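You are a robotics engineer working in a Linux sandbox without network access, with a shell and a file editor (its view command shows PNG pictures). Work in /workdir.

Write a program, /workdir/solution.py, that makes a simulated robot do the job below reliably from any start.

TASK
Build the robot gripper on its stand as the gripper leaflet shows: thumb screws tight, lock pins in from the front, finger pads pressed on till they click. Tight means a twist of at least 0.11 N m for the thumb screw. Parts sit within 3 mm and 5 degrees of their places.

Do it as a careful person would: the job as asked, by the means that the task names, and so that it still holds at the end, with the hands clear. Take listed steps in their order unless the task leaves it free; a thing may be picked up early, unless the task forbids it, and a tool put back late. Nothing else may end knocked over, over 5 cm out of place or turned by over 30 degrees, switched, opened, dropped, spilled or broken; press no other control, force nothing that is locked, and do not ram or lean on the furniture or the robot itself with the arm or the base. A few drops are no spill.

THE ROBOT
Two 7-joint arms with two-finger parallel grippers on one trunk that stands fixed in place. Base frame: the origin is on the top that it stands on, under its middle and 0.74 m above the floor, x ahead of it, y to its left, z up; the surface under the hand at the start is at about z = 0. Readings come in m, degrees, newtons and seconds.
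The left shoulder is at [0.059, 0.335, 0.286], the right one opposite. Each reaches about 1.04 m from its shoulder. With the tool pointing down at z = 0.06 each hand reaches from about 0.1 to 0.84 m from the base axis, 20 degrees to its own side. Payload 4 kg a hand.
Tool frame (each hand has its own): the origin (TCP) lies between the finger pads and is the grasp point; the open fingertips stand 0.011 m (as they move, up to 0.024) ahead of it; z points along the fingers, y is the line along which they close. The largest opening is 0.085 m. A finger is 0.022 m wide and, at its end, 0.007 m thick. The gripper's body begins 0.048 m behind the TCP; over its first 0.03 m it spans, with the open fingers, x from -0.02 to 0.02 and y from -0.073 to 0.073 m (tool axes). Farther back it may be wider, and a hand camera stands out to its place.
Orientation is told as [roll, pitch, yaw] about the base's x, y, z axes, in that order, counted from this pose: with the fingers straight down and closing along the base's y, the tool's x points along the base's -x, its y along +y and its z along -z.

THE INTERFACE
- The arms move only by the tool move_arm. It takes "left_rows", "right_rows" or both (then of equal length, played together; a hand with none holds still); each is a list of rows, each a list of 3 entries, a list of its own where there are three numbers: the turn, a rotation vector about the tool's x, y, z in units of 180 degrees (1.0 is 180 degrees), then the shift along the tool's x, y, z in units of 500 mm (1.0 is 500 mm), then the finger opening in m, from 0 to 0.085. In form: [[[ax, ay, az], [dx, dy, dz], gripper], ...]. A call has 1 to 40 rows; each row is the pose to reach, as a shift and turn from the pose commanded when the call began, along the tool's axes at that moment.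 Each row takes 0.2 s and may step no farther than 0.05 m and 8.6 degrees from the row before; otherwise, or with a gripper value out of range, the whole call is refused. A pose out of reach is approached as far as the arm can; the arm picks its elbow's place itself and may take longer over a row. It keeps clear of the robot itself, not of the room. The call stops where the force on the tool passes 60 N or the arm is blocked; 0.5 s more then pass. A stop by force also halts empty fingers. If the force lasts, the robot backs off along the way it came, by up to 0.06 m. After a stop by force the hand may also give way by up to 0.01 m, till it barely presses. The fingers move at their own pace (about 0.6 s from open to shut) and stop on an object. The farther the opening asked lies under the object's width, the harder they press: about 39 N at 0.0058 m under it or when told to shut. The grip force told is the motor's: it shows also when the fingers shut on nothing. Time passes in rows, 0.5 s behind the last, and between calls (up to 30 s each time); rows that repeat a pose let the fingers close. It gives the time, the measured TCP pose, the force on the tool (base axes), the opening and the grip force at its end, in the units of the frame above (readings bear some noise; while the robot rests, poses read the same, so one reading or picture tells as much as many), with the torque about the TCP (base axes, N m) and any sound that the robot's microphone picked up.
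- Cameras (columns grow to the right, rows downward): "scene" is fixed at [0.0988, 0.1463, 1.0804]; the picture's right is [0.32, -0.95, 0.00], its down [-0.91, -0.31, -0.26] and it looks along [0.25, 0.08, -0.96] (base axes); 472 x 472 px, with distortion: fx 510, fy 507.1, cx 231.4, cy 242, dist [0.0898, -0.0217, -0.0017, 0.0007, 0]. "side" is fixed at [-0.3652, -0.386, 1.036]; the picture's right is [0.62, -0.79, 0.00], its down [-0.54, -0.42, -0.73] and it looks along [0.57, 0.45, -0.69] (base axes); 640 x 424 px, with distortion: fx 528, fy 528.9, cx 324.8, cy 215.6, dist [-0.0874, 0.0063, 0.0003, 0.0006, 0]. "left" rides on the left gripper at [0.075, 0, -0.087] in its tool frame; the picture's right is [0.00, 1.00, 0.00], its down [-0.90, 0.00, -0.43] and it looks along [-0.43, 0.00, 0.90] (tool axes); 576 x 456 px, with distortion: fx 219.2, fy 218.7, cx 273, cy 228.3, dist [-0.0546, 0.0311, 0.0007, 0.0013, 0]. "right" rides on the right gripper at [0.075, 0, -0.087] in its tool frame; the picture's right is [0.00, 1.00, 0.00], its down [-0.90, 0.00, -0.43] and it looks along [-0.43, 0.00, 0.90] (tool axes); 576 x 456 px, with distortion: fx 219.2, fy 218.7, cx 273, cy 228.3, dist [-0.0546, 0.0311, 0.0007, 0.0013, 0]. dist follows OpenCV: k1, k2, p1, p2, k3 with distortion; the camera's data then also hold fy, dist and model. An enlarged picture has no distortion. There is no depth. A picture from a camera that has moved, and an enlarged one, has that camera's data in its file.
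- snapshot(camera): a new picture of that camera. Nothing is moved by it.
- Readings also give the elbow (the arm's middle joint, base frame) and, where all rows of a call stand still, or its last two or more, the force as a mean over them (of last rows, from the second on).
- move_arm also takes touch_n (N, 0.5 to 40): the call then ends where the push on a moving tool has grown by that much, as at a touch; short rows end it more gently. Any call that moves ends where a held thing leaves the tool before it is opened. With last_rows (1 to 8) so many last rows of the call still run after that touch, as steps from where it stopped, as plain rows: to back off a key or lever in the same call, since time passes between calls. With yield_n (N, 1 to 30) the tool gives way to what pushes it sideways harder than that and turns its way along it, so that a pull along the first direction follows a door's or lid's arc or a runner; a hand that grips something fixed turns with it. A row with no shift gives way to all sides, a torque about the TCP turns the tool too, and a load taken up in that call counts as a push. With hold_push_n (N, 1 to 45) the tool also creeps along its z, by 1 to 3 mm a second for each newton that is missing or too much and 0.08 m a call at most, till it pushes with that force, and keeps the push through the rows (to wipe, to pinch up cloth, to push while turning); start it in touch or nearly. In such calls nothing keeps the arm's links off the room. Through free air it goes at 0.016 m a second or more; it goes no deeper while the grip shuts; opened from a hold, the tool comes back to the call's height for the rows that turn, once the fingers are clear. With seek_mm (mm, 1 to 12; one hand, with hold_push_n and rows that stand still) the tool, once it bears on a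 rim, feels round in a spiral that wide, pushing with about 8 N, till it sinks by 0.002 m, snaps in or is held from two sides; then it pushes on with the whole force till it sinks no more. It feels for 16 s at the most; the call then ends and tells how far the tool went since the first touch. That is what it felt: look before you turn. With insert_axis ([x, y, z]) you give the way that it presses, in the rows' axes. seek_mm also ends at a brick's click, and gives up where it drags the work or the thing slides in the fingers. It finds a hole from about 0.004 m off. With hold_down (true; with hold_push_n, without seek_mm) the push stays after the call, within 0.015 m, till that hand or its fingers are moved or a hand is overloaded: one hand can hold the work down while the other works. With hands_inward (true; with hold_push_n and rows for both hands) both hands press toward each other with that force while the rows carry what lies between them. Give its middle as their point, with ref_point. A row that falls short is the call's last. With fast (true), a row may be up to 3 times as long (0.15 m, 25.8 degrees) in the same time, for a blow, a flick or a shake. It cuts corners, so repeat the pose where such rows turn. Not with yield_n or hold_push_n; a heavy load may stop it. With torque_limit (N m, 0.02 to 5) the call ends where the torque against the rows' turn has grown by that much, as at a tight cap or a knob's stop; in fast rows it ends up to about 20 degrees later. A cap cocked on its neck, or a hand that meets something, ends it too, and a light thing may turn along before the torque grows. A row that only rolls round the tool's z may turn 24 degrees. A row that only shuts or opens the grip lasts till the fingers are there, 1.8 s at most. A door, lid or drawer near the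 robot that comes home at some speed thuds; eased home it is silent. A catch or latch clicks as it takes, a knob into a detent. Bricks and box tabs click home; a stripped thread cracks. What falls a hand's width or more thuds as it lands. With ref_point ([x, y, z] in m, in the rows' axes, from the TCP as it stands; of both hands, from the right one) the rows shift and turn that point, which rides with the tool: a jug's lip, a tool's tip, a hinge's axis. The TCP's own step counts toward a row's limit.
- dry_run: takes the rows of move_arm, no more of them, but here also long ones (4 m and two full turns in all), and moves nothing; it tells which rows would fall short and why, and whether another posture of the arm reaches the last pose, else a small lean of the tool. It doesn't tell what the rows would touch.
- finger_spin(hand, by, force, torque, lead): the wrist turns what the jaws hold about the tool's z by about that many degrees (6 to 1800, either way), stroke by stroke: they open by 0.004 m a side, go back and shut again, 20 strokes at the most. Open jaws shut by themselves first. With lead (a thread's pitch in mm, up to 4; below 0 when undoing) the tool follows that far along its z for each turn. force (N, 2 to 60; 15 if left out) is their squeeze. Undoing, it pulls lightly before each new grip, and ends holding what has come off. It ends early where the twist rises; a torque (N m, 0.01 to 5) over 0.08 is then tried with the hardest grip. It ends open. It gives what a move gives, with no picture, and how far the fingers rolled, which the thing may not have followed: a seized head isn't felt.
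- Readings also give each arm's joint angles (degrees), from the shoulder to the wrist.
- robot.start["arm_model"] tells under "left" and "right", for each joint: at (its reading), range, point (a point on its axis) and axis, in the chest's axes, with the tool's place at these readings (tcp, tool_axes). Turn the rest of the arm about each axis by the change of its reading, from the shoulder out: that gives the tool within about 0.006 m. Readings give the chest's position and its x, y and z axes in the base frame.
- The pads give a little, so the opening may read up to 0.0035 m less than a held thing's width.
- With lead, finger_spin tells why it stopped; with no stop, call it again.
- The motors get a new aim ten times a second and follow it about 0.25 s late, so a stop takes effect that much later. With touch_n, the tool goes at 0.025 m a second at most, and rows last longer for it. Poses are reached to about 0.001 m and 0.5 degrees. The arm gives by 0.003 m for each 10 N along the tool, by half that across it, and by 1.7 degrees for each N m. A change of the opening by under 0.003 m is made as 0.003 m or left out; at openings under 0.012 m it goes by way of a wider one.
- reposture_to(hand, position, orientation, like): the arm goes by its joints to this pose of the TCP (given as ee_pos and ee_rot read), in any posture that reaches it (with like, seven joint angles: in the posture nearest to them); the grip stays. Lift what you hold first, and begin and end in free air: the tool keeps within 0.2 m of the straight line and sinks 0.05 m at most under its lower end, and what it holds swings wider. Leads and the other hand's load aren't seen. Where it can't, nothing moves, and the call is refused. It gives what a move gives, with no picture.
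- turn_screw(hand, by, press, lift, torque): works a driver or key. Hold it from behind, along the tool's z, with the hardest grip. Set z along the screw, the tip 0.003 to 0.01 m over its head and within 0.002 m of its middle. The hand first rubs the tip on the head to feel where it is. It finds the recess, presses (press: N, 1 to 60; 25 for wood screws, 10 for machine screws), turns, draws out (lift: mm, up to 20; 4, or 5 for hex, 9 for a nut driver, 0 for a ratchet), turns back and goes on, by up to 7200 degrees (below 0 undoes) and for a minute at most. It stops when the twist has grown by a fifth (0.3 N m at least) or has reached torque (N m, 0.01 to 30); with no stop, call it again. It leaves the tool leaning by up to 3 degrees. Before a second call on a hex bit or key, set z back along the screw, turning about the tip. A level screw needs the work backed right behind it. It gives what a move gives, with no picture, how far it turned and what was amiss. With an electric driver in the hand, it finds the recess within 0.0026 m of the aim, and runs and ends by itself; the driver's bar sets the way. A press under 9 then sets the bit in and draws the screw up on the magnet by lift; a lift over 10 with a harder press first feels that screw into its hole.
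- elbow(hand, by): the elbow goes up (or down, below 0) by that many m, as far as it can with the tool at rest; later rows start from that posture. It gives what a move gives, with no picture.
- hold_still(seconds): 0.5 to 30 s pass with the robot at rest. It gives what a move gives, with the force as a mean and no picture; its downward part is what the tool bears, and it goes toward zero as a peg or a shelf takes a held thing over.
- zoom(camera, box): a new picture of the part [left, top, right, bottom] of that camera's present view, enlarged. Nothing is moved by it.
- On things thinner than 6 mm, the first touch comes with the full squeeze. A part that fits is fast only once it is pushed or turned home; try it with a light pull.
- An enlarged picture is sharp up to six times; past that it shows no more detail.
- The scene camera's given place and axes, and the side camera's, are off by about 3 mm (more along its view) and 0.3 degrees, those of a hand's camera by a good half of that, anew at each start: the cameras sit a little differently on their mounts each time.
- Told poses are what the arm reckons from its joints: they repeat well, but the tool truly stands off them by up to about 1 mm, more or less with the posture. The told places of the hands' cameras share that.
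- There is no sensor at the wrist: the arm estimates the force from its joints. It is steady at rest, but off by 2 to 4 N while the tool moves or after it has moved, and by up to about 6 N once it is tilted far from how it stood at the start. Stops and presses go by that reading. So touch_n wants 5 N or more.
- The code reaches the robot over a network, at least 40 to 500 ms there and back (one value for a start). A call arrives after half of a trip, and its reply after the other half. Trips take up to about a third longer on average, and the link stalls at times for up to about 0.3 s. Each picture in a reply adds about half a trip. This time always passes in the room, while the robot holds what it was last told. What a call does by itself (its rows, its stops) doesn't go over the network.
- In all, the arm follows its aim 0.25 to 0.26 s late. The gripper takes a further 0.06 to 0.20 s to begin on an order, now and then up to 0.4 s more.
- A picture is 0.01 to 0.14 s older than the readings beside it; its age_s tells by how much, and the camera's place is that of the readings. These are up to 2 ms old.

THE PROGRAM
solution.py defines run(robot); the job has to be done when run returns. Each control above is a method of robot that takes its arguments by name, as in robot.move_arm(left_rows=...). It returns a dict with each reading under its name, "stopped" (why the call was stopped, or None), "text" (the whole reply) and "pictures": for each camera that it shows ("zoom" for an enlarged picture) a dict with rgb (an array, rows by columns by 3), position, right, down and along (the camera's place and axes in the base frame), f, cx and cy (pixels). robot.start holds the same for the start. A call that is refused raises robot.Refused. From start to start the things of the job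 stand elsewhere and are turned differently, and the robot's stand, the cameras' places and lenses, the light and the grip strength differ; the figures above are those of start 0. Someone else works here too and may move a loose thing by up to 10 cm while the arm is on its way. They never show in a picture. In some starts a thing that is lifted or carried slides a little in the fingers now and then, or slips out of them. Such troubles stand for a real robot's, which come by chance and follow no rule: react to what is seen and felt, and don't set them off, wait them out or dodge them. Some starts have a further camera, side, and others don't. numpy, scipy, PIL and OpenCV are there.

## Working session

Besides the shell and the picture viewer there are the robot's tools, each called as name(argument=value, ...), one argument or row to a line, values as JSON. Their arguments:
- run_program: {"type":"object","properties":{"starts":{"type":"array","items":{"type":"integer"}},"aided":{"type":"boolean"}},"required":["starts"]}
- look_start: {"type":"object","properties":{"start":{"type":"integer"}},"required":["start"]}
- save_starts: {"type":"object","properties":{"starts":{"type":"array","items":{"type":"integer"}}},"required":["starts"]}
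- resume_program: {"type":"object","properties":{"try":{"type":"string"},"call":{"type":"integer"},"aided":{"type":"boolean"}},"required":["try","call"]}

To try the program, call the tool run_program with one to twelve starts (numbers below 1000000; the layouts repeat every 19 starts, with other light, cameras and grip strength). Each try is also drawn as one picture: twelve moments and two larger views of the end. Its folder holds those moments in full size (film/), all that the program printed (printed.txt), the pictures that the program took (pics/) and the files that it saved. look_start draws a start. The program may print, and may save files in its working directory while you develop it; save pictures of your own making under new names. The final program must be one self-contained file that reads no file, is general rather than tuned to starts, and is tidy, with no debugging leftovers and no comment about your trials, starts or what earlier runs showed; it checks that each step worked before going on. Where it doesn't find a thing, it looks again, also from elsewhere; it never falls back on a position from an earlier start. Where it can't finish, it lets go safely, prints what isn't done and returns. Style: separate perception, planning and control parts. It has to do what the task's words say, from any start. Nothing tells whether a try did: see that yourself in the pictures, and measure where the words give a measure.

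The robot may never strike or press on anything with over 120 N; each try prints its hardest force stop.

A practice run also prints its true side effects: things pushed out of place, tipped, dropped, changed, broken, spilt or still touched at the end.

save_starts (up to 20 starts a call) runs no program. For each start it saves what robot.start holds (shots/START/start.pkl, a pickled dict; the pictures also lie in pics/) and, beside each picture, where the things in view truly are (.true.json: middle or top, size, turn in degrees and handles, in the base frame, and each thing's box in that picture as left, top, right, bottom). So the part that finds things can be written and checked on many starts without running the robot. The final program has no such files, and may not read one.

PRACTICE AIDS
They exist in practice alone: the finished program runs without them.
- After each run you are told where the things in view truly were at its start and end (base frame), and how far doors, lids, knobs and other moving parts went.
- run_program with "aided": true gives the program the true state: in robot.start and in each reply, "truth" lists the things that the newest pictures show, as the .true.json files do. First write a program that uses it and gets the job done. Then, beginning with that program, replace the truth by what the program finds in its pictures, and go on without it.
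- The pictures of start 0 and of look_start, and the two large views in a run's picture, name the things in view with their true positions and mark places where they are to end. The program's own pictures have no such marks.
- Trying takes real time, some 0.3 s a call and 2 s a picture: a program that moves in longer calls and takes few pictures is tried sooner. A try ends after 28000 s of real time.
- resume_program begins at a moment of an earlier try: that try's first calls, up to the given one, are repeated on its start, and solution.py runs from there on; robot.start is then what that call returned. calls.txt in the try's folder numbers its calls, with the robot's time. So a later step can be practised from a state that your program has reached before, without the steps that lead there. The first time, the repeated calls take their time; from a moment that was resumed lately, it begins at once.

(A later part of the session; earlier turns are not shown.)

```bash
cd /workdir; cat dev/m32_motion.py dev/m33_grasp.py
```

```text
from m31_room import *
# ---8<---
CRUISE = 0.22
NOMINAL_MOUNT = pose((0.075, 0, -0.0874), turn(Z, 90) @ turn(X, -25.5))
NO_LOAD = np.zeros((0, 3))


class Motions:
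    """Plans how the arms get about in a room; while one works, the other waits high up."""

    WAITING = np.array([0.0, -20, 0, 60, 0, 75, 0])
    LINK, ENOUGH = 0.05, 0.01

    def __init__(self, start):
        chest = pose(start["chest position"], np.array(start["chest axes"]).T)
        self.arms = {hand: Kinematics(start["arm_model"][hand], chest) for hand in HANDS}
        self.stand = robot_stand([arm.shoulder for arm in self.arms.values()])
        self.waiting = {hand: self.links(other_hand(hand), self.WAITING)[0] for hand in HANDS}
        self.furnish(Scene(self.stand))

    def furnish(self, scene, without=()):
        """Takes in what stands in the room; until the leaflet is found, the arms keep off where it may be."""
        things = scene.things(without)
        if scene.housing is not None:
            about = pose(scene.housing[:3, 3] * [1, 1, 0])
            things += [(SURROUNDINGS, about)] + [(LEAFLET_ZONE, about)] * (scene.leaflet is None)
        self.relief = Relief(things, (0.35, 0.1), 1.15, 5 * MM, (0, 10, 20, 30, 45, 60, 70, 85))

    def links(self, hand, postures):
        """Points along the middle of an arm, from above its shoulder to its fingers."""
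        joints, _, tools = self.arms[hand].forward(postures)
        knots = np.concatenate([joints[:, [1, 3, 5]], tools[:, None, :3, 3]], 1)
        stops = np.r_[0.5:1:0.125, 1:2:0.125, 2:3.01:0.125]
        return np.einsum("sk,nkc->nsc", np.maximum(0, 1 - np.abs(stops[:, None] - np.arange(4))), knots)

    def arm_gap(self, hand, postures):
        """How clear each posture keeps the arm of the room, of the other arm and of the space behind."""
        links = self.links(hand, postures)
        other = np.linalg.norm(links[:, :, None] - self.waiting[hand], axis=-1).min((1, 2)) - 0.15
        return np.min([self.relief.gap(links[:, :-4]).min(1) - self.LINK, other, links[..., 0].min(1) + 0.22], 0)

    def hand_gap(self, tools, opening, load=NO_LOAD):
        points = np.vstack([hand_points(round(opening / MM), True)[0], load])
        return self.relief.gap(carried(tools, points)).min(1)

    def strain(self, hand, tools):
        """A quick guess at the cost of the arm's posture for each pose of the tool."""
        arm = self.arms[hand]
        margin = arm.margin(wrap(arm.elbow_up(tools)))
        return np.where(margin < 4, np.inf, self._posture_cost(margin)).min(1, initial=np.inf)

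    @staticmethod
    def _posture_cost(margin):
        return np.abs(Kinematics.SWIVELS) / 60 + np.maximum(0, 20 - margin) / 8

    def route(self, hand, poses):
        """The best posture in which to begin a run through poses, and its cost (None: there is none)."""
        arm = self.arms[hand]
        first, reached = (values[0] for values in arm.postures(poses[:1]))
        q, margin, gap = first, arm.margin(first), self.arm_gap(hand, first)
        for T in poses[1:]:
            if not (reached & (margin > 4)).any():
                return None
            q, fine = arm.track(q, np.tile(T, (len(q), 1, 1)), 4)
            reached, margin = reached & fine, np.minimum(margin, arm.margin(q))
            gap = np.minimum(gap, self.arm_gap(hand, q))
        cost = self._posture_cost(margin) + np.maximum(0, 0.03 - gap) / 0.02
        cost[~reached | (margin < 4) | (gap < self.ENOUGH - 1e-6)] = np.inf
        best = np.argmin(cost)
        return (first[best], cost[best]) if cost[best] < np.inf else None

    def _raised(self, hand, q, height):
        arm = self.arms[hand]
        for _ in range(3):
            lifted, reached = arm.track([q], shifted(arm.forward(q)[2][0], Z * height / 3)[None], 4)
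            q = lifted[0] if reached[0] and arm.margin(lifted)[0] > 0 else q
        return q

    @staticmethod
    def sweep(a, b):
        return np.linspace(a, b, 2 + int(np.abs(b - a).max() / 4))

    def _stages(self, hand, a, b):
        """The way between two postures, cut into stretches in which the tool goes nearly straight."""
        path = self.arms[hand].forward(self.sweep(a, b))[2][:, :3, 3]
        straight = np.linspace(path[0], path[-1], len(path))
        if np.linalg.norm(path - straight, axis=1).max() < 0.14 and path[:, 2].min() > straight[:, 2].min() - 0.03:
            return [b]
        return self._stages(hand, a, (a + b) / 2) + self._stages(hand, (a + b) / 2, b)

    def transit(self, hand, start, end, opening, load=NO_LOAD):
        """Postures that lead from one posture to another, clear of everything."""
        def gap(postures):
            tools = self.arms[hand].forward(postures)[2]
            return np.minimum(self.arm_gap(hand, postures), self.hand_gap(tools, opening, load) - 0.01).min()

        def ways():
            yield []
            for height in (0.12, 0.3):
                up, down = self._raised(hand, start, height), self._raised(hand, end, height)
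                yield from ([self._raised(hand, (start + end) / 2, height)], [up], [down], [up, down])
            middle = np.r_[self.WAITING[:6], (start[6] + end[6]) / 2]
            yield from ([middle], [up, middle, down])

        needed = min(0.02, gap(np.array([start, end]))) - 1e-6
        tried = []
        for stops in ways():
            legs = list(itertools.pairwise([start, *stops, end]))
            tried.append((gap(np.vstack([self.sweep(a, b) for a, b in legs])), legs))
            if tried[-1][0] >= needed:
                break
        width, legs = max(tried, key=lambda way: way[0])
        if width < min(needed, 0):
            raise Trouble("no clear way for the arm")
        return [q for a, b in legs for q in self._stages(hand, a, b)]

    def reach(self, postures, tools):
        """The hand, pose and posture that suit best for coming down to any one of some poses."""
        routes = [(hand, T, self.route(hand, [cruising(T), T])) for hand in postures for T in tools]
        rated = [(route[1] + np.abs(route[0] - postures[hand]).max() / 60, hand, T, route[0])
                 for hand, T, route in routes if route]
        if not rated:
            raise Trouble("no arm reaches there")
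        return min(rated, key=lambda option: option[0])[1:]

    def viewpoint(self, postures, point, sight, distance):
        """A hand, pose and posture from which its camera sees a point along a line of sight.

        postures holds the present posture of each hand that may do it.
        """
        sight, options = unit(sight), []
        level = Rotation.align_vectors([sight], [TOOL_DOWN @ turn(Y, -8) @ Z])[0].as_matrix() @ TOOL_DOWN
        for roll in range(0, 360, 30):
            R = turn(sight, roll) @ level
            T = pose(point - distance * sight - R @ NOMINAL_MOUNT[:3, 3], R)
            if self.hand_gap(T[None], 0.085)[0] >= 0.03:
                options += [(hand, T, self.route(hand, [T])) for hand in postures]
        rated = [(route[1] + np.abs(route[0] - postures[hand]).max() / 60 + angle(T[:3, 2], -Z) / 20,
                  hand, T, route[0]) for hand, T, route in options if route]
        return min(rated, key=lambda option: option[0])[1:] if rated else None

    def station(self, hands, spot, yaw):
        """A hand, pose and posture from which its camera overlooks the bench about a spot."""
        for height, flip, hand in itertools.product((0.45, 0.39), (0, 180), hands):
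            R = turn(Z, yaw + flip) @ TOOL_DOWN
            T = pose(np.r_[spot, height] + 0.055 * R[:, 0] - R @ NOMINAL_MOUNT[:3, 3], R)
            route = self.route(hand, [T]) if self.hand_gap(T[None], 0.085)[0] >= 0.02 else None
            if route:
                return hand, T, route[0]
        return None


def cruising(T):
    return shifted(T, Z * max(0.0, CRUISE - T[2, 3]))


def other_hand(hand):
    return HANDS[1 - HANDS.index(hand)]
from m32_motion import *
# ---8<---
class Grips:
    """All the ways to hold a kind of part: the tool's poses in the part's frame, widths and costs."""

    SHORTS = np.array([-3, -1.5, 1, 3.5, 6, 9, 13]) * MM
    ASIDES = np.array([0, 3, -3, 6, -6, 10, -10, 15, -15]) * MM

    def __init__(self, rows):
        self.tools, self.widths, self.costs = (np.array(column) for column in zip(*rows))

    @classmethod
    @functools.cache
    def of(cls, kind):
        return cls([row for pinch in kind.pinches for row in cls._round(kind, *pinch)])

    @classmethod
    def _round(cls, kind, box, axis, cost):
        corners = block(*box) * MM
        low, high, closing = corners.min(0), corners.max(0), np.eye(3)[axis]
        middle, width = (low + high) / 2, (high - low)[axis]
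        face = (np.random.default_rng(0).random((600, 3)) - 0.5) * (high - low) * (1 - closing)
        for lean in (7, *(range(0, 181, 15) if kind.turns % 2 == 0 else (-7, *range(0, 360, 15)))):
            forward = turn(closing, lean) @ (X if axis == 2 else -Z)
            R = np.c_[np.cross(closing, forward), closing, forward]
            across, ahead, skin = face @ R[:, 0], face @ forward, (kind.shape.skin[:, :3] - middle) @ R
            for tip, aside in itertools.product(ahead.max() - cls.SHORTS, cls.ASIDES):
                touched = (np.abs(across - aside) < 10.5 * MM) & (ahead < tip - 0.5 * MM) & (ahead > tip - 28 * MM)
                if touched.mean() < 0.15:
                    continue
                span, bite = np.hypot(np.ptp(across[touched]), np.ptp(ahead[touched])), tip - ahead[touched].mean()
                off_centre = np.hypot(across[touched].mean() - aside, min(0, bite - 6 * MM))
                offset = np.array([aside, 0, tip - fingertip(width)])
                if span > 6 * MM and bite > 2.5 * MM and cls._has_room(skin - offset, width):
                    total = cost + 0.25 * max(0.0, 13 - span / MM) + 0.15 * off_centre / MM + 0.8 * (1 - touched.mean())
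                    yield from ((pose(middle + R @ offset, R @ turn(Z, flip)), width, total) for flip in (0, 180))

    @staticmethod
    def _has_room(skin, width):
        """Whether all of the part that lies behind the fingertips fits between the pads, links and palm."""
        tip = fingertip(width)
        within = skin[(skin[:, 2] < tip) & (np.abs(skin[:, 0]) < np.where(skin[:, 2] < tip - 0.036, 0.022, 0.012))]
        room = np.interp(within[:, 2], [-0.0775, tip - 0.0445, tip - 0.036], [0.004, width / 2 - MM, width / 2 + 0.6 * MM])
        return np.all((np.abs(within[:, 1]) < room) & (within[:, 2] > -0.046))

    def alike(self, n):
        """Which grips are turned as a given one is."""
        return np.abs(self.tools[:, :3, :3] - self.tools[n, :3, :3]).max((1, 2)) < 1e-6


class Visit:
    """A hand's call at a part's place: it comes empty and leaves with the part, or the other way round.

    way holds the offsets by which the part leaves that place.
    """

    BACK = 0.06

    def __init__(self, hand, part_pose, grip, width, opening, way):
        self.hand, self.part_pose, self.grip, self.width = hand, part_pose, grip, width
        self.opening, self.way, self.posture = opening, way, None

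    @property
    def tool(self):
        return self.part_pose @ self.grip

    def empty_path(self):
        back = self.tool @ pose((0, 0, -self.BACK))
        return [back, cruising(back)]

    def loaded_path(self):
        out = [shifted(self.tool, offset) for offset in self.way]
        return [*out, cruising(out[-1])]

    def path(self, taking):
        poses = [*self.empty_path()[::-1], self.tool, *self.loaded_path()]
        return poses if taking else poses[::-1]


class Site:
    """What it costs to take or leave a part at a pose: by hand, grip and likeness of the pose.

    The costs are low guesses at first, and made true for those grips that come into question.
    """

    STEEPEST = 62
    MARGINS = (0, 1, 2, 3, 5, 8, 12)

    def __init__(self, kind, T, relief, way, spare, motions=None, seat=None, grips=None):
        self.grips, self.relief, self.motions, self.seat = grips or Grips.of(kind), relief, motions, seat
        self.poses, self.way, self.spare = T @ kind.likenesses, np.array(way), spare
        upward = np.einsum("lj,gjk->glk", self.poses[:, 2, :3], self.grips.tools[:, :3, :3])
        tilt, sight = (np.degrees(np.arccos(np.clip(upward @ v, -1, 1))) for v in (-Z, unit(NOMINAL_MOUNT[:3, 3])))
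        cost = np.where(tilt < self.STEEPEST, (tilt / 36) ** 2 + tilt / 45 + np.maximum(0, sight - 55) / 15, np.inf)
        self.cost, self.checked = np.array([cost, cost]), np.isinf(cost).all(1)

    def shun(self, tool):
        """Raises the cost of the grips that are close to a pose of the tool."""
        self.cost += 3 * (np.abs(self.poses @ self.grips.tools[:, None] - tool)[..., :3, :].max((2, 3)) < 0.2)

    def check(self, chosen):
        """Adds what crowding and the arm's posture cost to some grips; false if they all had it."""
        new = np.setdiff1d(chosen, np.flatnonzero(self.checked))
        self.checked[new] = True
        for width in np.unique(self.grips.widths[new]):
            same = new[self.grips.widths[new] == width]
            rows, likenesses = np.nonzero(np.isfinite(self.cost[:, same]).any(0))
            tools = self.poses[likenesses] @ self.grips.tools[same[rows]]
            self.cost[:, same[rows], likenesses] += self._crowding(tools, width)
            if self.motions:
                self.cost[:, same[rows], likenesses] += [self.motions.strain(hand, tools) for hand in HANDS]
        return len(new) > 0

    def _crowding(self, tools, width):
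        wide, gap = width + self.spare, np.full(len(tools), 0.005)
        checks = ([(wide, True, 0, 0), (wide, False, 0, 0), (width, False, 0, 0)]
                  + [(wide, False, back, 0) for back in (0.012, 0.03, Visit.BACK)]
                  + [(width, False, 0, offset * share) for offset in self.way for share in (0.5, 1)])
        for opening, coarse, back, offset in checks:
            points, margins = hand_points(round(opening / MM), coarse)
            for batch in np.array_split(np.flatnonzero(gap >= 0), len(tools) // 50 + 1):
                gaps = self.relief.gap(carried(tools[batch], points - back * Z) + offset) - margins
                gap[batch] = np.minimum(gap[batch], gaps.min(1, initial=1) + 1e-6)
        return np.where(gap < 0, np.inf, np.interp(gap / MM, (0, 1, 2, 3, 5), (5, 1.8, 0.8, 0.3, 0)))

    def visit(self, h, n, taking):
        """The cheapest visit with a hand and grip, if the arm can follow it; if not, it is struck off."""
        likeness, width = np.argmin(self.cost[h, n]), self.grips.widths[n]
        visit = Visit(HANDS[h], self.poses[likeness], self.grips.tools[n], width, width + self.spare, self.way)
        route = self.motions.route(visit.hand, visit.path(taking)) if np.isfinite(self.cost[h, n, likeness]) else None
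        if route is None:
            self.cost[h, self.grips.alike(n), likeness] = np.inf
            return None
        visit.posture = route[0]
        return visit

    def best_visit(self, hands, taking):
        """The cheapest visit of all with one of some hands (None: there is none)."""
        allowed = np.where(np.isin(HANDS, hands), 0, np.inf)[:, None]
        while True:
            leg = Leg(self, self, self.grips.costs + self.cost.min(2) + allowed)
            if np.isinf(leg.cost):
                return None
            visit = None if leg.check() else self.visit(leg.h, leg.n, taking)
            if visit:
                return visit


class Leg:
    """A part's move in one grip from one site to the next, with the cheapest hand and grip for it."""

    def __init__(self, start, end, costs):
        self.start, self.end, self.costs = start, end, costs
        self.h, self.n = np.unravel_index(np.argmin(costs), costs.shape)
        self.cost = costs[self.h, self.n]

    def check(self):
        """Has the cheapest grips checked at both sites; false if the very cheapest already was."""
        chosen = np.argsort(self.costs.min(0))[:6 + 100 // len(self.start.poses)]
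        unchecked = [site for site in (self.start, self.end) if not site.checked[self.n]]
        return any([site.check(chosen) for site in unchecked])


class Transfers:
    """Plans how a part gets to its seat: straight there, or by way of the bench to be gripped anew."""

    TAKING, LEAVING, DETOUR, HAND_CHANGE = 0.011, 0.005, 8.0, 0.4

    def __init__(self, motions, scene):
        self.motions, self.scene = motions, scene

    def _relief(self, point, part):
        return Relief(self.scene.near(point, 0.25, [part]), point, 0.22, MM, Site.MARGINS)

    def way_out(self, part, seat):
        """How a part gets free: along its axis out of a holder or its seat, else upward, else sideways first."""
        kind, others = part.kind, self.scene.near(part.middle, part.kind.shape.radius + 0.05, [part])
        for holder in (*self.scene.holders(kind), seat):
            if holder.holds(part):
                return [holder.pose[:3, 2] * (kind.travel + 0.006)]
        skin = place(part.pose, kind.shape.skin[:, :3])

        def touches(way):
            steps = np.vstack([np.linspace(a, b, 13)[1:] for a, b in itertools.pairwise([0 * Z, *way, way[-1] + 0.06 * Z])])
            points = skin + steps[:, None]
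            return sum(shape.filled(place(inverse(T), points), -0.7 * MM).sum() for shape, T in others)

        upward = [0.02 * Z]
        if not touches(upward):
            return upward
        sideways = [[0.003 * Z, 0.003 * Z + turn(Z, yaw) @ X * length]
                    for length in (0.012, 0.03) for yaw in range(0, 360, 30)]
        return min([upward, *sideways], key=touches)

    def free_spots(self, count, hand):
        """Bare places on the bench for a hand, roomy ones near the stand first."""
        middle, half = self.scene.area
        spots = np.mgrid[-1:1:40j, -1:1:56j].reshape(2, -1).T * (half - 0.07) + middle
        room = np.max([r * (self.motions.relief.gap(np.c_[spots, np.full(len(spots), r + MM)]) >= r - 1e-6)
                       for r in (0.045, 0.06, 0.07, 0.085)], 0)
        near_arm = np.linalg.norm(spots - self.motions.arms[hand].shoulder[:2], axis=1)
        cost = np.linalg.norm(spots - middle, axis=1) - 8 * room + 3 * np.abs(np.clip(near_arm, 0.36, 0.55) - near_arm)
        cost[room == 0] = np.inf
        for _ in range(count):
            best = np.argmin(cost)
            if np.isfinite(cost[best]):
                yield np.r_[spots[best], 0]
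            cost[np.linalg.norm(spots - spots[best], axis=1) < 0.1] = np.inf

    @staticmethod
    @functools.cache
    def _bare_bench(kind):
        """A site on an empty bench for each steady way to lie."""
        bare, sites = Relief([], (0, 0), 0.01, MM, Site.MARGINS), []
        for up, tips in kind.rests:
            if tips > (6 if kind.turns > 12 else 10):
                sites.append(Site(kind, kind.lying(up), bare, [0.02 * Z], Transfers.TAKING))
                sites[-1].cost += 30 / tips
        return sites

    def _cheapest_legs(self, start, stops, end):
        """The cheapest chain of legs from one site to another by way of any of the stops."""
        costs = {site: site.cost.min(2) for site in (start, *stops, end)}
        legs = {(a, b): Leg(a, b, start.grips.costs + costs[a] + costs[b])
                for a in (start, *stops) for b in (*stops, end) if a is not b}
        chains = {a: [legs[a, end]] for a in (start, *stops)}
        for _ in range(3):
            chains = {a: min([chain, *[[legs[a, b], *chains[b]] for b in stops if b is not a]],
                             key=lambda chain: sum(leg.cost + self.DETOUR for leg in chain))
                      for a, chain in chains.items()}
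        return chains[start]

    def _set_down(self, part, leg, onward):
        """A visit that ends a leg on the bench such that the next leg can begin there."""
        for spot in self.free_spots(6, HANDS[leg.h]):
            relief, options = self._relief(spot, part), []
            for yaw in range(0, 360, 30):
                T = pose(spot, turn(Z, yaw)) @ leg.end.poses[0]
                site = Site(part.kind, T, relief, [0.02 * Z], self.TAKING, self.motions)
                site.check([leg.n, onward.n])
                options += [(site.cost[leg.h, leg.n].min() + site.cost[h, onward.n].min()
                             + self.HAND_CHANGE * (h != leg.h), site, h)
                            for h in ([onward.h] if onward.end.seat else [0, 1])]
            for cost, site, h in sorted(options, key=lambda option: option[0])[:4]:
                leaving = site.visit(leg.h, leg.n, False) if np.isfinite(cost) else None
                if leaving and site.visit(h, onward.n, True):
                    return leaving
        return None

    def seat_site(self, part, seat, grips=None):
        kind, goal = part.kind, seat.pose
        return Site(kind, goal @ pose((0, 0, kind.falls)), self._relief(goal[:3, 3], part),
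                    [goal[:3, 2] * (kind.travel + 0.006)], self.LEAVING if seat.push else self.TAKING,
                    self.motions, seat, grips)

    def set_aside(self, part, hand, grip):
        """A visit that leaves a part on the bench in the grip that it is in, lying steadily if it can."""
        kind = part.kind
        upright = np.linalg.solve(grip.tools[0, :3, :3].T, -Z)
        for up, spot in itertools.product([up for up, _ in kind.rests] + [upright], self.free_spots(3, hand)):
            relief = self._relief(spot, part)
            for yaw in (0, 180, 90, -90):
                visit = Site(kind, kind.lying(up, yaw, spot), relief, [0.02 * Z], self.TAKING, self.motions,
                             grips=grip).best_visit([hand], False)
                if visit:
                    return visit
        raise Trouble(f"no place found to lay the {kind.name} down")

    def nudge(self, part, offset):
        """A visit that grips a fitted part to slide it by an offset (None: there is no room)."""
        self.motions.furnish(self.scene)
        return Site(part.kind, part.pose, self._relief(part.middle, part), [offset], 0.008,
                    self.motions).best_visit(HANDS, True)

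    def _stops(self, part):
        """Where a part can be left to be gripped anew: in an empty holder, or on the bench."""
        empty = [holder for holder in self.scene.holders(part.kind) if all(
            np.linalg.norm(other.middle - holder.pose[:3, 3]) > 0.5 * other.kind.shape.radius + 0.02
            for other in self.scene.parts)]
        return [self.seat_site(part, holder) for holder in empty] + self._bare_bench(part.kind)

    def plan(self, part, seat, hand_in_use, shunned=()):
        """The next leg of a part's way to its seat: a visit to take it and one to leave it.

        Also gives the seat or holder that it is left in (None: on the bench).
        shunned are poses of the tool at which something went wrong before.
        """
        kind, grips = part.kind, Grips.of(part.kind)
        self.motions.furnish(self.scene)
        start = Site(kind, part.pose, self._relief(part.middle, part), self.way_out(part, seat),
                     self.TAKING, self.motions)
        start.cost[HANDS.index(other_hand(hand_in_use))] += self.HAND_CHANGE
        end, stops = self.seat_site(part, seat), self._stops(part)
        for site, tool in itertools.product((start, end), shunned):
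            site.shun(tool)
        for _ in range(600):
            legs = self._cheapest_legs(start, stops, end)
            first = legs[0]
            if any(np.isinf(leg.cost) for leg in legs):
                break
            if any([leg.check() for leg in legs]):
                continue
            visits = [site.visit(leg.h, leg.n, site is leg.start)
                      for leg in legs for site in (leg.start, leg.end) if site.motions]
            if not all(visits):
                continue
            leaving = visits[1] if first.end.seat else self._set_down(part, first, legs[1])
            if leaving:
                return visits[0], leaving, first.end.seat
            start.cost[first.h, grips.alike(first.n)] = np.inf
        raise Trouble(f"no way found to move the {kind.name}")
```

```bash
cd /workdir; cat dev/m40_arm.py dev/m41_hands.py
```

```text
from m33_grasp import *
# ---8<---
# ============================================================================
# Control
# ============================================================================


class Arm:
    """One arm with its gripper and camera, driven by the robot's calls."""

    WIDEST, WHOLE = 0.085, (60, 0, 516, 361)

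    def __init__(self, robot, hand):
        self.robot, self.hand, self.reading = robot, hand, robot.start
        self.opening, self.mount, self.aim, self.snaps = self.WIDEST, NOMINAL_MOUNT, self.pose, 0
        first = robot.start["pictures"][hand]
        self.size, self.f = np.array(first["rgb"].shape[1::-1]), first["f"]
        self.centre = np.array([first["cx"], first["cy"]])

    def _read(self, name):
        return np.array(self.reading[f"{self.hand}_{name}"], float)

    @property
    def pose(self):
        spin = Rotation.from_euler("xyz", self._read("ee_rot"), degrees=True).as_matrix()
        return pose(self._read("ee_pos"), spin @ TOOL_DOWN)

    @property
    def posture(self):
        return self._read("joint angles")

    @property
    def width(self):
        return float(self._read("width"))

    @property
    def force(self):
        return self._read("force")

    def _note(self, reading, aim=None):
        """Keeps a reply and the pose that the next call's rows will count from; true if it got to its aim."""
        self.reading = reading
        self.snaps += "snap" in reading["text"] or "click" in reading["text"]
        followed = aim is not None and not reading["stopped"] and "out of reach" not in reading["text"]
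        distance, degrees = apart(self.pose, aim if followed else self.pose)
        arrived = followed and distance < 3 * MM and degrees < 2
        self.aim = aim if arrived or (followed and np.linalg.norm(self.force) > 5) else self.pose
        return arrived

    def _play(self, poses, **options):
        """One call whose rows are these poses."""
        rows = [[(rotvec(T[:3, :3]) / np.pi).round(7).tolist(), (T[:3, 3] / 0.5).round(7).tolist(), self.opening]
                for T in inverse(self.aim) @ np.array(poses)]
        reading = self.robot.move_arm(**{f"{self.hand}_rows": rows}, **options)
        return self._note(reading, None if "hold_push_n" in options else poses[-1])

    def try_move(self, *poses, step=0.04, **options):
        """Goes through poses in straight lines; false if it was stopped or fell short."""
        rows = []
        for a, b in itertools.pairwise([self.aim, *poses]):
            distance, degrees = apart(a, b)
            count = int(max(distance / step, degrees / 7)) + 1
            rows += [between(a, b, (n + 1) / count) for n in range(count)]
        return all(self._play(rows[first:first + 40], **options) for first in range(0, len(rows), 40))

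    def move(self, *poses, **options):
        if not self.try_move(*poses, **options):
            raise Trouble(f"the {self.hand} hand didn't get where it should ({self.reading['stopped']})")

    def set_opening(self, opening):
        self.opening = float(np.clip(opening, 0, self.WIDEST))
        self._play([self.aim])

    def press(self, direction, force):
        """Pushes along a direction by short stretches till something snaps or the force is reached; then eases off."""
        snaps, start = self.snaps, self.aim
        for n in range(1, 16):
            self.try_move(shifted(start, n * 0.003 * direction), step=0.0008)
            note("press", (self.pose[:3, 3] - start[:3, 3]) @ direction, -self.force @ direction, self.snaps)
            if self.snaps > snaps or -self.force @ direction > force or self.reading["stopped"]:
                break
        lag = (self.aim[:3, 3] - self.pose[:3, 3]) @ direction
        self.try_move(shifted(self.aim, -lag * direction), step=0.002)

    def seek(self, direction, force):
        """Pushes along a direction and feels round for the way in."""
        self._play([self.aim] * 5, hold_push_n=force, seek_mm=2, insert_axis=(direction @ self.aim[:3, :3]).tolist())

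    def reposture(self, T, posture):
        """Goes to a pose by the joints; false if the robot knows no way there."""
        angles = Rotation.from_matrix(T[:3, :3] @ TOOL_DOWN).as_euler("xyz", degrees=True)
        try:
            reading = self.robot.reposture_to(hand=self.hand, position=T[:3, 3].tolist(),
                                              orientation=angles.tolist(), like=posture.tolist())
        except self.robot.Refused:
            return False
        if not self._note(reading, T):
            raise Trouble(f"the {self.hand} arm was stopped on its way ({reading['stopped']})")
        return True

    def spin(self, degrees, **options):
        self._note(self.robot.finger_spin(hand=self.hand, by=degrees, **options))
        return self.reading["text"]

    def picture(self, box):
        return self.robot.zoom(camera=self.hand, box=[int(round(n)) for n in box])["pictures"]["zoom"]

    def view(self, box, held=()):
        """An enlarged part of the camera's picture; held are (shape, pose in the tool's frame) pairs."""
        gap = max(0.0, self.width - 1.5 * MM * (self.opening < self.width - 2 * MM))
        blockers = [(shape, self.pose @ T) for shape, T in [(hand_shape(gap), pose()), *held]]
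        return View(self.picture(box), self.pose @ self.mount, blockers)

    def box_round(self, points, margin=0.0):
        """The part of the camera's picture that shows points with a margin, in the picture's proportions."""
        seen = place(inverse(self.pose @ self.mount), points)
        depth = np.maximum(seen[:, 2:], 0.03)
        pixels, extra = self.centre + self.f * seen[:, :2] / depth, self.f * margin / depth
        low, high = (pixels - extra).min(0), (pixels + extra).max(0)
        half = self.size / 2 * np.clip(((high - low) / self.size).max(), 1 / 6, 1)
        middle = np.clip((low + high) / 2, half, self.size - half)
        return np.r_[middle - half, middle + half]

    def view_of(self, shape, T, margin=0.004, held=()):
        return self.view(self.box_round(place(T, shape.corners), margin), held)

    def has_in_sight(self, point):
        """Whether the camera sees a point past the hand itself."""
        x, y, z = place(inverse(self.pose @ self.mount), point)
        return abs(x) < z and -0.85 * z < y < 0.1 * z

    def calibrate(self):
        """Finds from the open pads how the camera sits on the tool."""
        pads = np.vstack([solid.corners for solid in pad_solids(self.width)])
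        for margin in (0.004, 0.008, 0.012):
            picture = self.picture(self.box_round(place(self.pose, pads), margin))
            axes = np.array([picture["right"], picture["down"], picture["along"]]).T
            told = pose(NOMINAL_MOUNT[:3, 3], Rotation.from_matrix(self.pose[:3, :3].T @ axes).as_matrix())
            found = camera_mount(picture, told, self.width)
            self.mount = told if found is None else found
            if found is not None:
                return
from m40_arm import *
# ---8<---
SEAT_FRAME = Shape([Solid(block(60, 60, (-10, 30)), "steel")])
ASSEMBLY_FRAME = Shape([Solid(np.vstack([block(148, (-48, 27), (-33, 25)), block(56, 20, (70, 78))]), "steel")])


class Lost(Trouble):
    """A part isn't where it was thought to be."""

    def __init__(self, part, how):
        super().__init__(f"the {part.kind.name} {how}")
        self.part = part


class Workshop:
    """Both arms at the bench: getting about, and looking for things."""

    SURVEY = [(0.135, 0.38), (-0.115, 0.38), (-0.115, 0.14), (0.135, 0.14),
              (0.135, -0.1), (-0.115, -0.1), (-0.115, -0.34), (0.135, -0.34)]
    TILES = [(117 + 152 * i, 10 + 120 * j, 277 + 152 * i, 136 + 120 * j) for i in (0, 1) for j in (0, 1)]

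    def __init__(self, robot):
        self.arms = {hand: Arm(robot, hand) for hand in HANDS}
        self.motions = Motions(robot.start)
        self.scene = Scene(self.motions.stand)
        self.in_use = HANDS[0]

    @property
    def postures(self):
        return {hand: arm.posture for hand, arm in self.arms.items()}

    def travel(self, arm, posture, T=None, load=NO_LOAD):
        """Takes an arm to a posture; a stretch that the robot won't go by its joints is gone in rows."""
        joints = self.motions.arms[arm.hand]
        stages = [arm.posture, *self.motions.transit(arm.hand, arm.posture, posture, arm.width, load)]
        for start, end in itertools.pairwise(stages):
            *way, last = joints.forward(Motions.sweep(start, end))[2][1:]
            last = T if T is not None and end is stages[-1] else last
            if not arm.reposture(last, end):
                arm.move(*way, last)
                arm.reposture(last, end)

    def park(self, arm):
        waiting = np.r_[Motions.WAITING[:6], np.clip(arm.posture[6], -150, 150)]
        if np.abs(waiting - arm.posture).max() > 8:
            self.travel(arm, waiting)

    def lift_hands(self):
        """Opens each hand that is down at the work a little, and draws it back and up."""
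        for arm in self.arms.values():
            if arm.pose[2, 3] < CRUISE - 0.01:
                arm.set_opening(max(arm.opening, arm.width + 0.005 * (arm.opening < arm.width - 0.002)))
                back = arm.aim @ pose((0, 0, -Visit.BACK))
                arm.try_move(back, cruising(back), step=0.02)

    def bring(self, hand, T, posture, load=NO_LOAD):
        """Takes a hand to a pose, once the other is out of the way."""
        self.park(self.arms[other_hand(hand)])
        self.travel(self.arms[hand], posture, T, load)
        self.in_use = hand
        return self.arms[hand]

    def find_stand(self):
        """Looks for the housing from where the hands are, then from higher up and to both sides."""
        for arm in self.arms.values():
            arm.calibrate()
        for yaw in (0, 25, -50):
            overheads = []
            for arm in self.arms.values():
                if yaw:
                    arm.move(pose(arm.pose[:3, 3] + 0.04 * Z, turn(Z, yaw) @ arm.pose[:3, :3]))
                overheads.append(Overhead([arm.view((x, 20, x + 300, 257)) for x in (0, 276)], 2 * MM))
            self.scene.find_housing(overheads)
            if self.scene.housing is not None:
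                return
        raise Trouble("the housing on its stand isn't found")

    def survey(self, yaw=0):
        """Pictures of the whole workplace from above, in groups that share an eye."""
        self.motions.furnish(self.scene)
        groups = []
        for offset in self.SURVEY:
            station = self.motions.station(HANDS if offset[1] > 0 else HANDS[::-1],
                                           self.scene.housing[:2, 3] + offset, yaw)
            if station:
                arm = self.bring(*station)
                arm.set_opening(Arm.WIDEST)
                groups.append([arm.view(tile) for tile in self.TILES])
        return groups

    def look_round(self, point, radius, count=2, first=0):
        """Overheads of a place from several sides."""
        self.motions.furnish(self.scene)
        toward = heading(point - [0.05, 0, 0])
        rim = point + radius * np.array([X, Y, -X, -Y])
        sights = [turn(Z, toward + first + yaw) @ [np.sin(lean), 0, -np.cos(lean)]
                  for lean in (0.35, 0.15) for yaw in (50, -70, 170, -10, 110, -130)]
        overheads = []
        for sight in sights:
            found = self.motions.viewpoint(self.postures, point, sight, max(0.26, 2.4 * radius))
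            if found:
                arm = self.bring(*found)
                arm.set_opening(Arm.WIDEST)
                overheads.append(Overhead([arm.view(arm.box_round(rim, 0.01))], MM))
            if len(overheads) == count:
                break
        return overheads

    def look_at_assembly(self):
        """Two pictures of the housing from its front, with the jaws measured in them."""
        self.motions.furnish(self.scene)
        point, views = place(self.scene.housing, (0, -0.01, 0.012)), []
        for sides in ((35, 55, 15, 80, 110), (-35, -55, -15, -80, -110)):
            sights = (self.scene.housing[:3, :3] @ turn(Z, yaw) @ turn(X, lean) @ -Z for lean in (35, 22) for yaw in sides)
            found = next(filter(None, (self.motions.viewpoint(self.postures, point, sight, 0.25) for sight in sights)), None)
            if found:
                arm = self.bring(*found)
                arm.set_opening(Arm.WIDEST)
                views.append(self.scene.anchored(arm.view_of(ASSEMBLY_FRAME, self.scene.housing)))
        if not views:
            raise Trouble("no hand can look at the housing")
        self.scene.measure_jaws(views)
        return views

    def find_near(self, kind, point, radius, first=0):
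        """Looks closely for missing parts of a kind about a point."""
        overheads = self.look_round(np.r_[point[:2], 0.02], radius + kind.shape.radius, 2, first)
        if overheads:
            rounds = 3 if radius < 0.05 else 2
            return self.scene.find_loose(kind, overheads, (point[:2], np.full(2, radius)), rounds, least=0.52)
        return []

    def follow_up(self, kind, doubtful):
        for lead in doubtful[:3]:
            if self.scene.missing(kind) and lead.score > 0.22:
                self.find_near(kind, place(lead.pose, kind.shape.middle), 0.025)

    def take_stock(self, yaw=0):
        """Surveys the bench and looks for all that is still missing."""
        groups = self.survey(yaw)
        self.scene.find_fixtures([Overhead(views, 3 * MM) for views in groups])
        overheads = [Overhead(views, MM) for views in groups]
        self.scene.find_in_holders(overheads)
        doubtful = {kind: self.scene.find_loose(kind, overheads, self.scene.area)
                    for kind in (COVER, PAD, SENSOR, PIN, PINION, CAMERA, FINGER, RACK, SCREW)}
        for kind, leads in doubtful.items():
            self.follow_up(kind, leads)

    def find_again(self, part):
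        """Forgets where a part was and looks for it: there, then all about, then on the whole bench."""
        kind, point = part.kind, part.middle
        self.scene.parts.remove(part)
        self.follow_up(kind, self.find_near(kind, point, 0.12))
        if self.scene.missing(kind):
            self.take_stock(180)
```

```bash
cd /workdir; cat dev/m42_handle.py dev/m50_job.py
```

```text
from m41_hands import *
# ---8<---
class Handling:
    """One part's trip in one hand: taking it, carrying it, and laying it down or putting it in.

    held is the part's pose in the tool's frame for as long as the fingers have it, and hold a picture of that;
    seen tells whether the last picture bore it out, aloft whether the part touches nothing else.
    """

    def __init__(self, shop, part, visit):
        self.shop, self.scene, self.part, self.kind = shop, shop.scene, part, part.kind
        self.arm, self.visit, self.held, self.width = shop.arms[visit.hand], visit, None, None
        self.hold, self.seen, self.aloft = None, True, False

    @property
    def grip(self):
        return Grips([(inverse(self.held), self.visit.width, 0)])

    def _view_past(self, shape, T):
        return self.arm.view_of(shape, T, held=[(self.kind.shape, self.held)])

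    def _picture(self):
        T = self.arm.pose @ self.held
        return Hold(self.kind.shape, self.held, self.arm.view_of(self.kind.shape, T, 0.006), self.arm.pose,
                    self.scene.near(T[:3, 3], self.kind.shape.radius + 0.12, [self.part]))

    def _approach(self):
        """Brings the open fingers round the part, measuring it on the way."""
        arm, part, visit = self.arm, self.part, self.visit
        self.shop.bring(visit.hand, visit.empty_path()[1], visit.posture)
        arm.set_opening(visit.opening)
        likeness, planned, views = inverse(part.pose) @ visit.part_pose, part.pose, []

        def look():
            views.append(arm.view_of(self.kind.shape, part.pose, 0.008))
            if not self.scene.remeasure(part, views):
                raise Lost(part, "isn't where it was")
            visit.part_pose = part.pose @ likeness

        if arm.has_in_sight(part.middle):
            look()
        arm.move(visit.empty_path()[0])
        look()
        distance, degrees = apart(planned, part.pose)
        if distance > 0.006 or degrees > 12:
            raise Trouble(f"the {self.kind.name} lies otherwise than planned for")
        arm.move(visit.tool @ pose((0, 0, -0.03)))
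        arm.move(visit.tool, step=0.004, touch_n=8)
        look()
        arm.move(visit.tool)

    def _close(self, opening=0.0):
        self.arm.set_opening(opening)
        self.width = self.arm.width
        if not -0.004 < self.width - self.visit.width < 0.002:
            self.held = None
            raise Trouble(f"the fingers didn't close on the {self.kind.name} as planned")
        if self.held is None:
            self.held = centred(inverse(self.arm.pose) @ self.visit.part_pose, self.visit.grip, self.visit.width)
            self.hold = self._picture()

    def _draw_out(self):
        """Draws a pin out of its block in a light grip, watching that it doesn't bind and drag the loose board."""
        arm, pull = self.arm, self.visit.way[0] / 3
        start, mouth = self.visit.tool, self.scene.holder_of(self.part).pose[:3, 3]
        self.scene.follow_board(mouth, arm.view(Arm.WHOLE), 0 * pull)
        self._close(self.visit.width - 1.2 * MM)
        for n in (1, 2, 3):
            arrived = any(arm.try_move(shifted(start, n * pull), step=0.003) for _ in range(3))
            if self.scene.follow_board(mouth, arm.view(Arm.WHOLE), pull) > 3 * MM or not arrived:
                raise Trouble(f"the {self.kind.name} binds in its holder")
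        self._close()

    def take(self):
        self._approach()
        if self.kind is PIN and self.scene.holder_of(self.part):
            self._draw_out()
        else:
            self._close()
            if not self.arm.try_move(*[shifted(self.visit.tool, offset) for offset in self.visit.way],
                                     step=0.006, touch_n=25):
                self.check_width()
                self.arm.try_move(self.visit.tool, step=0.003, touch_n=10)
                raise Trouble(f"the {self.kind.name} doesn't come free")
        self.aloft = True
        self.check_hold(refine=True)
        self.arm.move(self.visit.loaded_path()[-1])

    def nudge(self):
        """Grips a fitted part, slides it along the visit's way and lets go."""
        self._approach()
        self._close()
        self.arm.try_move(shifted(self.arm.aim, self.visit.way[0]), step=0.001, touch_n=15)
        self.release()

    def check_width(self):
        self.part.pose = self.arm.pose @ self.held
        if self.arm.width < min(self.width - 0.004, 0.004):
            self.held, self.aloft = None, False
            raise Lost(self.part, "has slipped out of the fingers")

    def check_hold(self, refine=False):
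        """Makes sure that the part is still in the fingers, and measures it anew if it has slid."""
        self.check_width()
        hold = self._picture()
        unmoved = hold.matches(self.hold)
        self.seen = unmoved or hold.follow(self.hold)
        if unmoved and refine:
            hold.refine()
        if self.seen and (refine or not unmoved):
            self.hold, self.held, self.part.pose = hold, hold.held, hold.pose

    def suits(self, visit):
        """Whether the part sits in the fingers as a visit was planned for."""
        distance, degrees = apart(inverse(self.held), visit.grip)
        return self.seen and distance < 2 * MM and degrees < 4

    def carry(self, visit):
        self.visit = visit
        load = place(self.held, self.kind.shape.skin[::10, :3])
        self.shop.motions.furnish(self.scene, [self.part])
        self.shop.bring(visit.hand, visit.loaded_path()[-1], visit.posture, load)
        self.check_hold()

    def tool_for(self, T, height=0.0):
        """The pose of the tool that brings the part to a pose, or to some height along that pose's z."""
        return T @ pose((0, 0, height)) @ inverse(self.held)

    def release(self):
        """Opens the fingers and draws them back; gives pictures of the part as it is left."""
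        self.part.pose, self.held, self.aloft = self.arm.pose @ self.held, None, False
        self.arm.set_opening(self.visit.opening)
        views = [self.arm.view_of(self.kind.shape, self.part.pose)]
        back = self.arm.aim @ pose((0, 0, -Visit.BACK))
        self.arm.move(self.arm.aim @ pose((0, 0, -0.02)), step=0.01)
        self.arm.move(back)
        views.append(self.arm.view_of(self.kind.shape, self.part.pose, 0.008))
        self.arm.move(cruising(back))
        return views

    def lay_down(self):
        """Sets the carried part down on the bench, feeling for it."""
        low = shifted(self.visit.tool, -0.002 * Z)
        self.arm.move(shifted(low, (0.02 + self.kind.shape.radius) * Z))
        self.check_hold()
        if self.arm.try_move(shifted(low, 0.008 * Z), step=0.003, touch_n=8):
            self.arm.try_move(low, step=0.0012, touch_n=5)
        self.aloft = False
        self.check_width()
        if not self.scene.remeasure(self.part, self.release(), 4 * MM):
            raise Lost(self.part, "didn't stay where it was laid")

    def _short_of(self, goal):
        """How far the part still is from a pose, along the way in."""
        return float(((self.arm.pose @ self.held)[:3, 3] - goal[:3, 3]) @ goal[:3, 2])

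    def _back_out(self, goal, height):
        self.arm.move(shifted(self.arm.aim, goal[:3, 2] * (height - self._short_of(goal))), step=0.003)

    def _offer(self, goal):
        """Moves the lined-up part in till it meets a light force."""
        self.arm.move(self.tool_for(goal, self.kind.travel + 0.002))
        self.arm.try_move(self.tool_for(goal, -0.001), step=0.0015, touch_n=6)
        note("touch", self._short_of(goal), inverse(goal) @ self.arm.pose @ self.held)

    def _probe(self, goal):
        """Finds the height of a level hole by straight touches, which don't twist a pin in the fingers."""
        for rise in (0, -1.4, 1.4, -2.8, 2.8):
            self._offer(shifted(goal, rise * MM * Z))
            if self._short_of(goal) < self.kind.travel - 0.003:
                return True
            self._back_out(goal, self.kind.travel + 0.002)
        return False

    def _insert(self, goal, push):
        """Puts the lined-up part in; true if it went all the way."""
        kind, arm, snaps = self.kind, self.arm, self.arm.snaps
        if kind is PIN:
            entered = self._probe(goal)
        else:
            self._offer(goal)
            if self._short_of(goal) > kind.falls + kind.snaps + 0.0015:
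                arm.seek(-goal[:3, 2], 8)
                note("seek", self._short_of(goal), inverse(goal) @ arm.pose @ self.held)
            entered = self._short_of(goal) < kind.snaps + 0.003
        if entered and push > 8 and arm.snaps == snaps:
            arm.press(-goal[:3, 2], push)
            note("push", self._short_of(goal), inverse(goal) @ arm.pose @ self.held)
        self.check_width()
        note("end", self._short_of(goal), inverse(goal) @ arm.pose @ self.held)
        return self._short_of(goal) < kind.falls + 0.0025

    def put_in(self, seat):
        """Puts the carried part into a seat or holder, measuring both just before it.

        Gives pictures of the part as it is left; None if it is back up in the air instead.
        """
        likeness = inverse(seat.pose) @ self.visit.part_pose @ pose((0, 0, -self.kind.falls))
        clear, views = self.kind.travel + 0.006, [self._view_past(SEAT_FRAME, seat.pose)]
        self.scene.measure_seat(seat, views, [self.part])
        self.arm.move(self.tool_for(seat.pose @ likeness, clear))
        self.check_hold()
        if self.suits(self.visit):
            self.scene.measure_seat(seat, [*views, self._view_past(SEAT_FRAME, seat.pose)], [self.part])
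            self.aloft = False
            if self._insert(seat.pose @ likeness, seat.push):
                return self.release()
            self._back_out(seat.pose @ likeness, clear)
            self.aloft = True
        self.arm.move(cruising(self.arm.aim))
        self.check_hold()
        return None


def tighten(shop, seat):
    """Turns a screw that stands in its hole till it is tight, holding it high to keep off the rack's post."""
    grip = pose((0, 0, 0.0295 + fingertip(0.02)), TOOL_DOWN)
    tools = [seat.pose @ pose(rotation=turn(Z, yaw)) @ grip for yaw in range(0, 360, 30)]
    shop.motions.furnish(shop.scene)
    hand, tool, posture = shop.motions.reach(shop.postures, tools)
    arm, offset = shop.bring(hand, cruising(tool), posture), inverse(seat.pose) @ tool
    arm.set_opening(0.03)
    views = [arm.view_of(SEAT_FRAME, seat.pose)]
    arm.move(shifted(tool, 0.04 * Z))
    shop.scene.measure_seat(seat, views + [arm.view_of(SEAT_FRAME, seat.pose)])
    tight = False
    for _ in range(6):
        arm.move(pose((seat.pose @ offset)[:3, 3], arm.aim[:3, :3]), step=0.005, touch_n=10)
        tight = "twist" in arm.spin(720, lead=0.7, torque=0.18)
        if tight:
            break
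    arm.move(cruising(arm.aim))
    return tight


def centred(held, grip, width):
    """A part's pose in the tool's frame once the pads have closed on it and squared it up."""
    pivot = np.array([0, 0, fingertip(width) - 0.006])
    spin = Rotation.align_vectors([Y], [held[:3, :3] @ grip[:3, 1]])[0].as_matrix()
    T = pose(pivot + spin @ (held[:3, 3] - pivot), spin @ held[:3, :3])
    return shifted(T, -Y * (T @ grip)[1, 3])
from m42_handle import *
# ---8<---
# ============================================================================
# The job
# ============================================================================


class Job:
    """The leaflet's steps, one part after the other."""

    ATTEMPTS = 9

    def __init__(self, robot):
        self.shop = Workshop(robot)
        self.scene = self.shop.scene
        self.transfers = Transfers(self.shop.motions, self.scene)
        self.handling, self.astray = None, []

    def prepare(self):
        self.shop.find_stand()
        self.shop.take_stock()

    def next_part(self, kind, seat):
        for yaw in (180, 90):
            if not self.scene.loose(kind):
                self.shop.take_stock(yaw)
        if not self.scene.loose(kind):
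            raise Unfinished(f"no {kind.name} is found")
        return min(self.scene.loose(kind), key=lambda part: np.linalg.norm(part.middle - seat.pose[:3, 3]))

    def deliver(self, visit=None, stop=None):
        """Leaves the held part in a seat or holder, planning anew if it slides; failing that, on the bench.

        Gives the seat or holder that it is in.
        """
        handling, part, hand = self.handling, self.handling.part, self.handling.arm.hand
        for _ in range(3 if stop else 0):
            if not handling.suits(visit):
                visit = handling.seen and self.transfers.seat_site(part, stop, handling.grip).best_visit([hand], False)
            if not visit:
                break
            handling.carry(visit)
            views = handling.put_in(stop) if handling.suits(visit) else None
            if views:
                if not stop.push and not self.scene.remeasure(part, views):
                    raise Lost(part, "didn't stay in its holder")
                return stop
        if stop:
            raise Trouble(f"the {part.kind.name} doesn't go in")
        handling.carry(visit if visit and handling.suits(visit) else self.transfers.set_aside(part, hand, handling.grip))
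        if handling.seen and not handling.suits(handling.visit):
            handling.carry(self.transfers.set_aside(part, hand, handling.grip))
        handling.lay_down()
        return None

    def move_on(self, part, seat, shunned):
        """Takes a part one leg on its way; true if that leg ends in its seat."""
        taking, leaving, stop = self.transfers.plan(part, seat, self.shop.in_use, shunned)
        self.handling = Handling(self.shop, part, taking)
        self.handling.take()
        return self.deliver(leaving, stop) is seat

    def let_go(self):
        """Puts down what a hand still holds, and lifts the hands clear."""
        handling = self.handling
        if handling and handling.aloft:
            handling.arm.try_move(cruising(handling.arm.aim))
            self.deliver()
        elif handling and handling.held is not None:
            handling.release()
        self.handling = None
        self.shop.lift_hands()

    def recover(self):
        """Clears up after trouble: empties the hands and looks for the parts that have gone astray."""
        self.let_go()
        while self.astray:
            self.shop.find_again(self.astray.pop())

    def standing_out(self, part, number):
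        """How far a part stands out of its seat, by a look from two sides."""
        misfit = self.scene.misfit(part, number, self.shop.look_at_assembly())
        note("misfit", misfit)
        if misfit is None:
            raise Lost(part, "isn't seen in its seat")
        if part.kind is PINION:
            self.scene.slide_jaws(self.scene.closed + np.radians(heading(misfit[:3, 0])) * PITCH_RADIUS)
        if part.kind is RACK and number == 0:
            self.scene.slide_jaws(self.scene.closed + misfit[0, 3])
        return misfit[2, 3] + part.kind.shape.radius * np.radians(max(0.0, angle(misfit[:3, 2], Z) - 2))

    def secure(self, part, number):
        """Checks a part that has been put in, and tightens it if it is a screw; true if it is home."""
        proud = self.standing_out(part, number)
        if part.kind is SCREW and proud < SCREW.falls + 0.0025:
            if not tighten(self.shop, self.scene.seat(SCREW, number)):
                return False
            proud = self.standing_out(part, number)
        if proud < 0.0015:
            part.number, part.pose = number, self.scene.home(part.kind, number)
        return proud < 0.0015

    def fit_part(self, kind, number):
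        shunned = []
        for _ in range(self.ATTEMPTS):
            try:
                self.recover()
                seat = self.scene.seat(kind, number)
                part = self.next_part(kind, seat)
                if (seat.holds(part) and self.secure(part, number)) or (
                        self.move_on(part, seat, shunned) and self.secure(part, number)):
                    return
            except Lost as lost:
                print(f"Looking again: {lost}.")
                self.astray.append(lost.part)
            except Trouble as trouble:
                print(f"Trying again: {trouble}.")
                shunned += [self.handling.visit.tool] if self.handling else []
        raise Unfinished(f"the {kind.name} couldn't be fitted")

    def centre_jaws(self, tolerance):
        """Slides the jaws back to their places, if they have left them."""
        for _ in range(3):
            note("closed", self.scene.closed)
            if abs(self.scene.closed) < tolerance:
                return
            handles = [self.scene.fitted(PAD, n) or self.scene.fitted(FINGER, n) or self.scene.fitted(RACK, n)
                       for n in (0, 1)]
            for part in filter(None, handles):
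                visit = self.transfers.nudge(part, -self.scene.closed * part.pose[:3, 0])
                if visit:
                    self.handling = Handling(self.shop, part, visit)
                    self.handling.nudge()
                    self.scene.slide_jaws(0.0)
                    self.shop.look_at_assembly()
                    break

    def build(self):
        for kind in STEPS:
            for number in range(len(kind.seats)):
                if not self.scene.fitted(kind, number):
                    self.fit_part(kind, number)
                    if kind is not PINION:
                        self.centre_jaws(0.002)
        self.centre_jaws(0.0008)
        for arm in self.shop.arms.values():
            self.shop.park(arm)


def run(robot):
    job = Job(robot)
    job.prepare()
    job.build()
```

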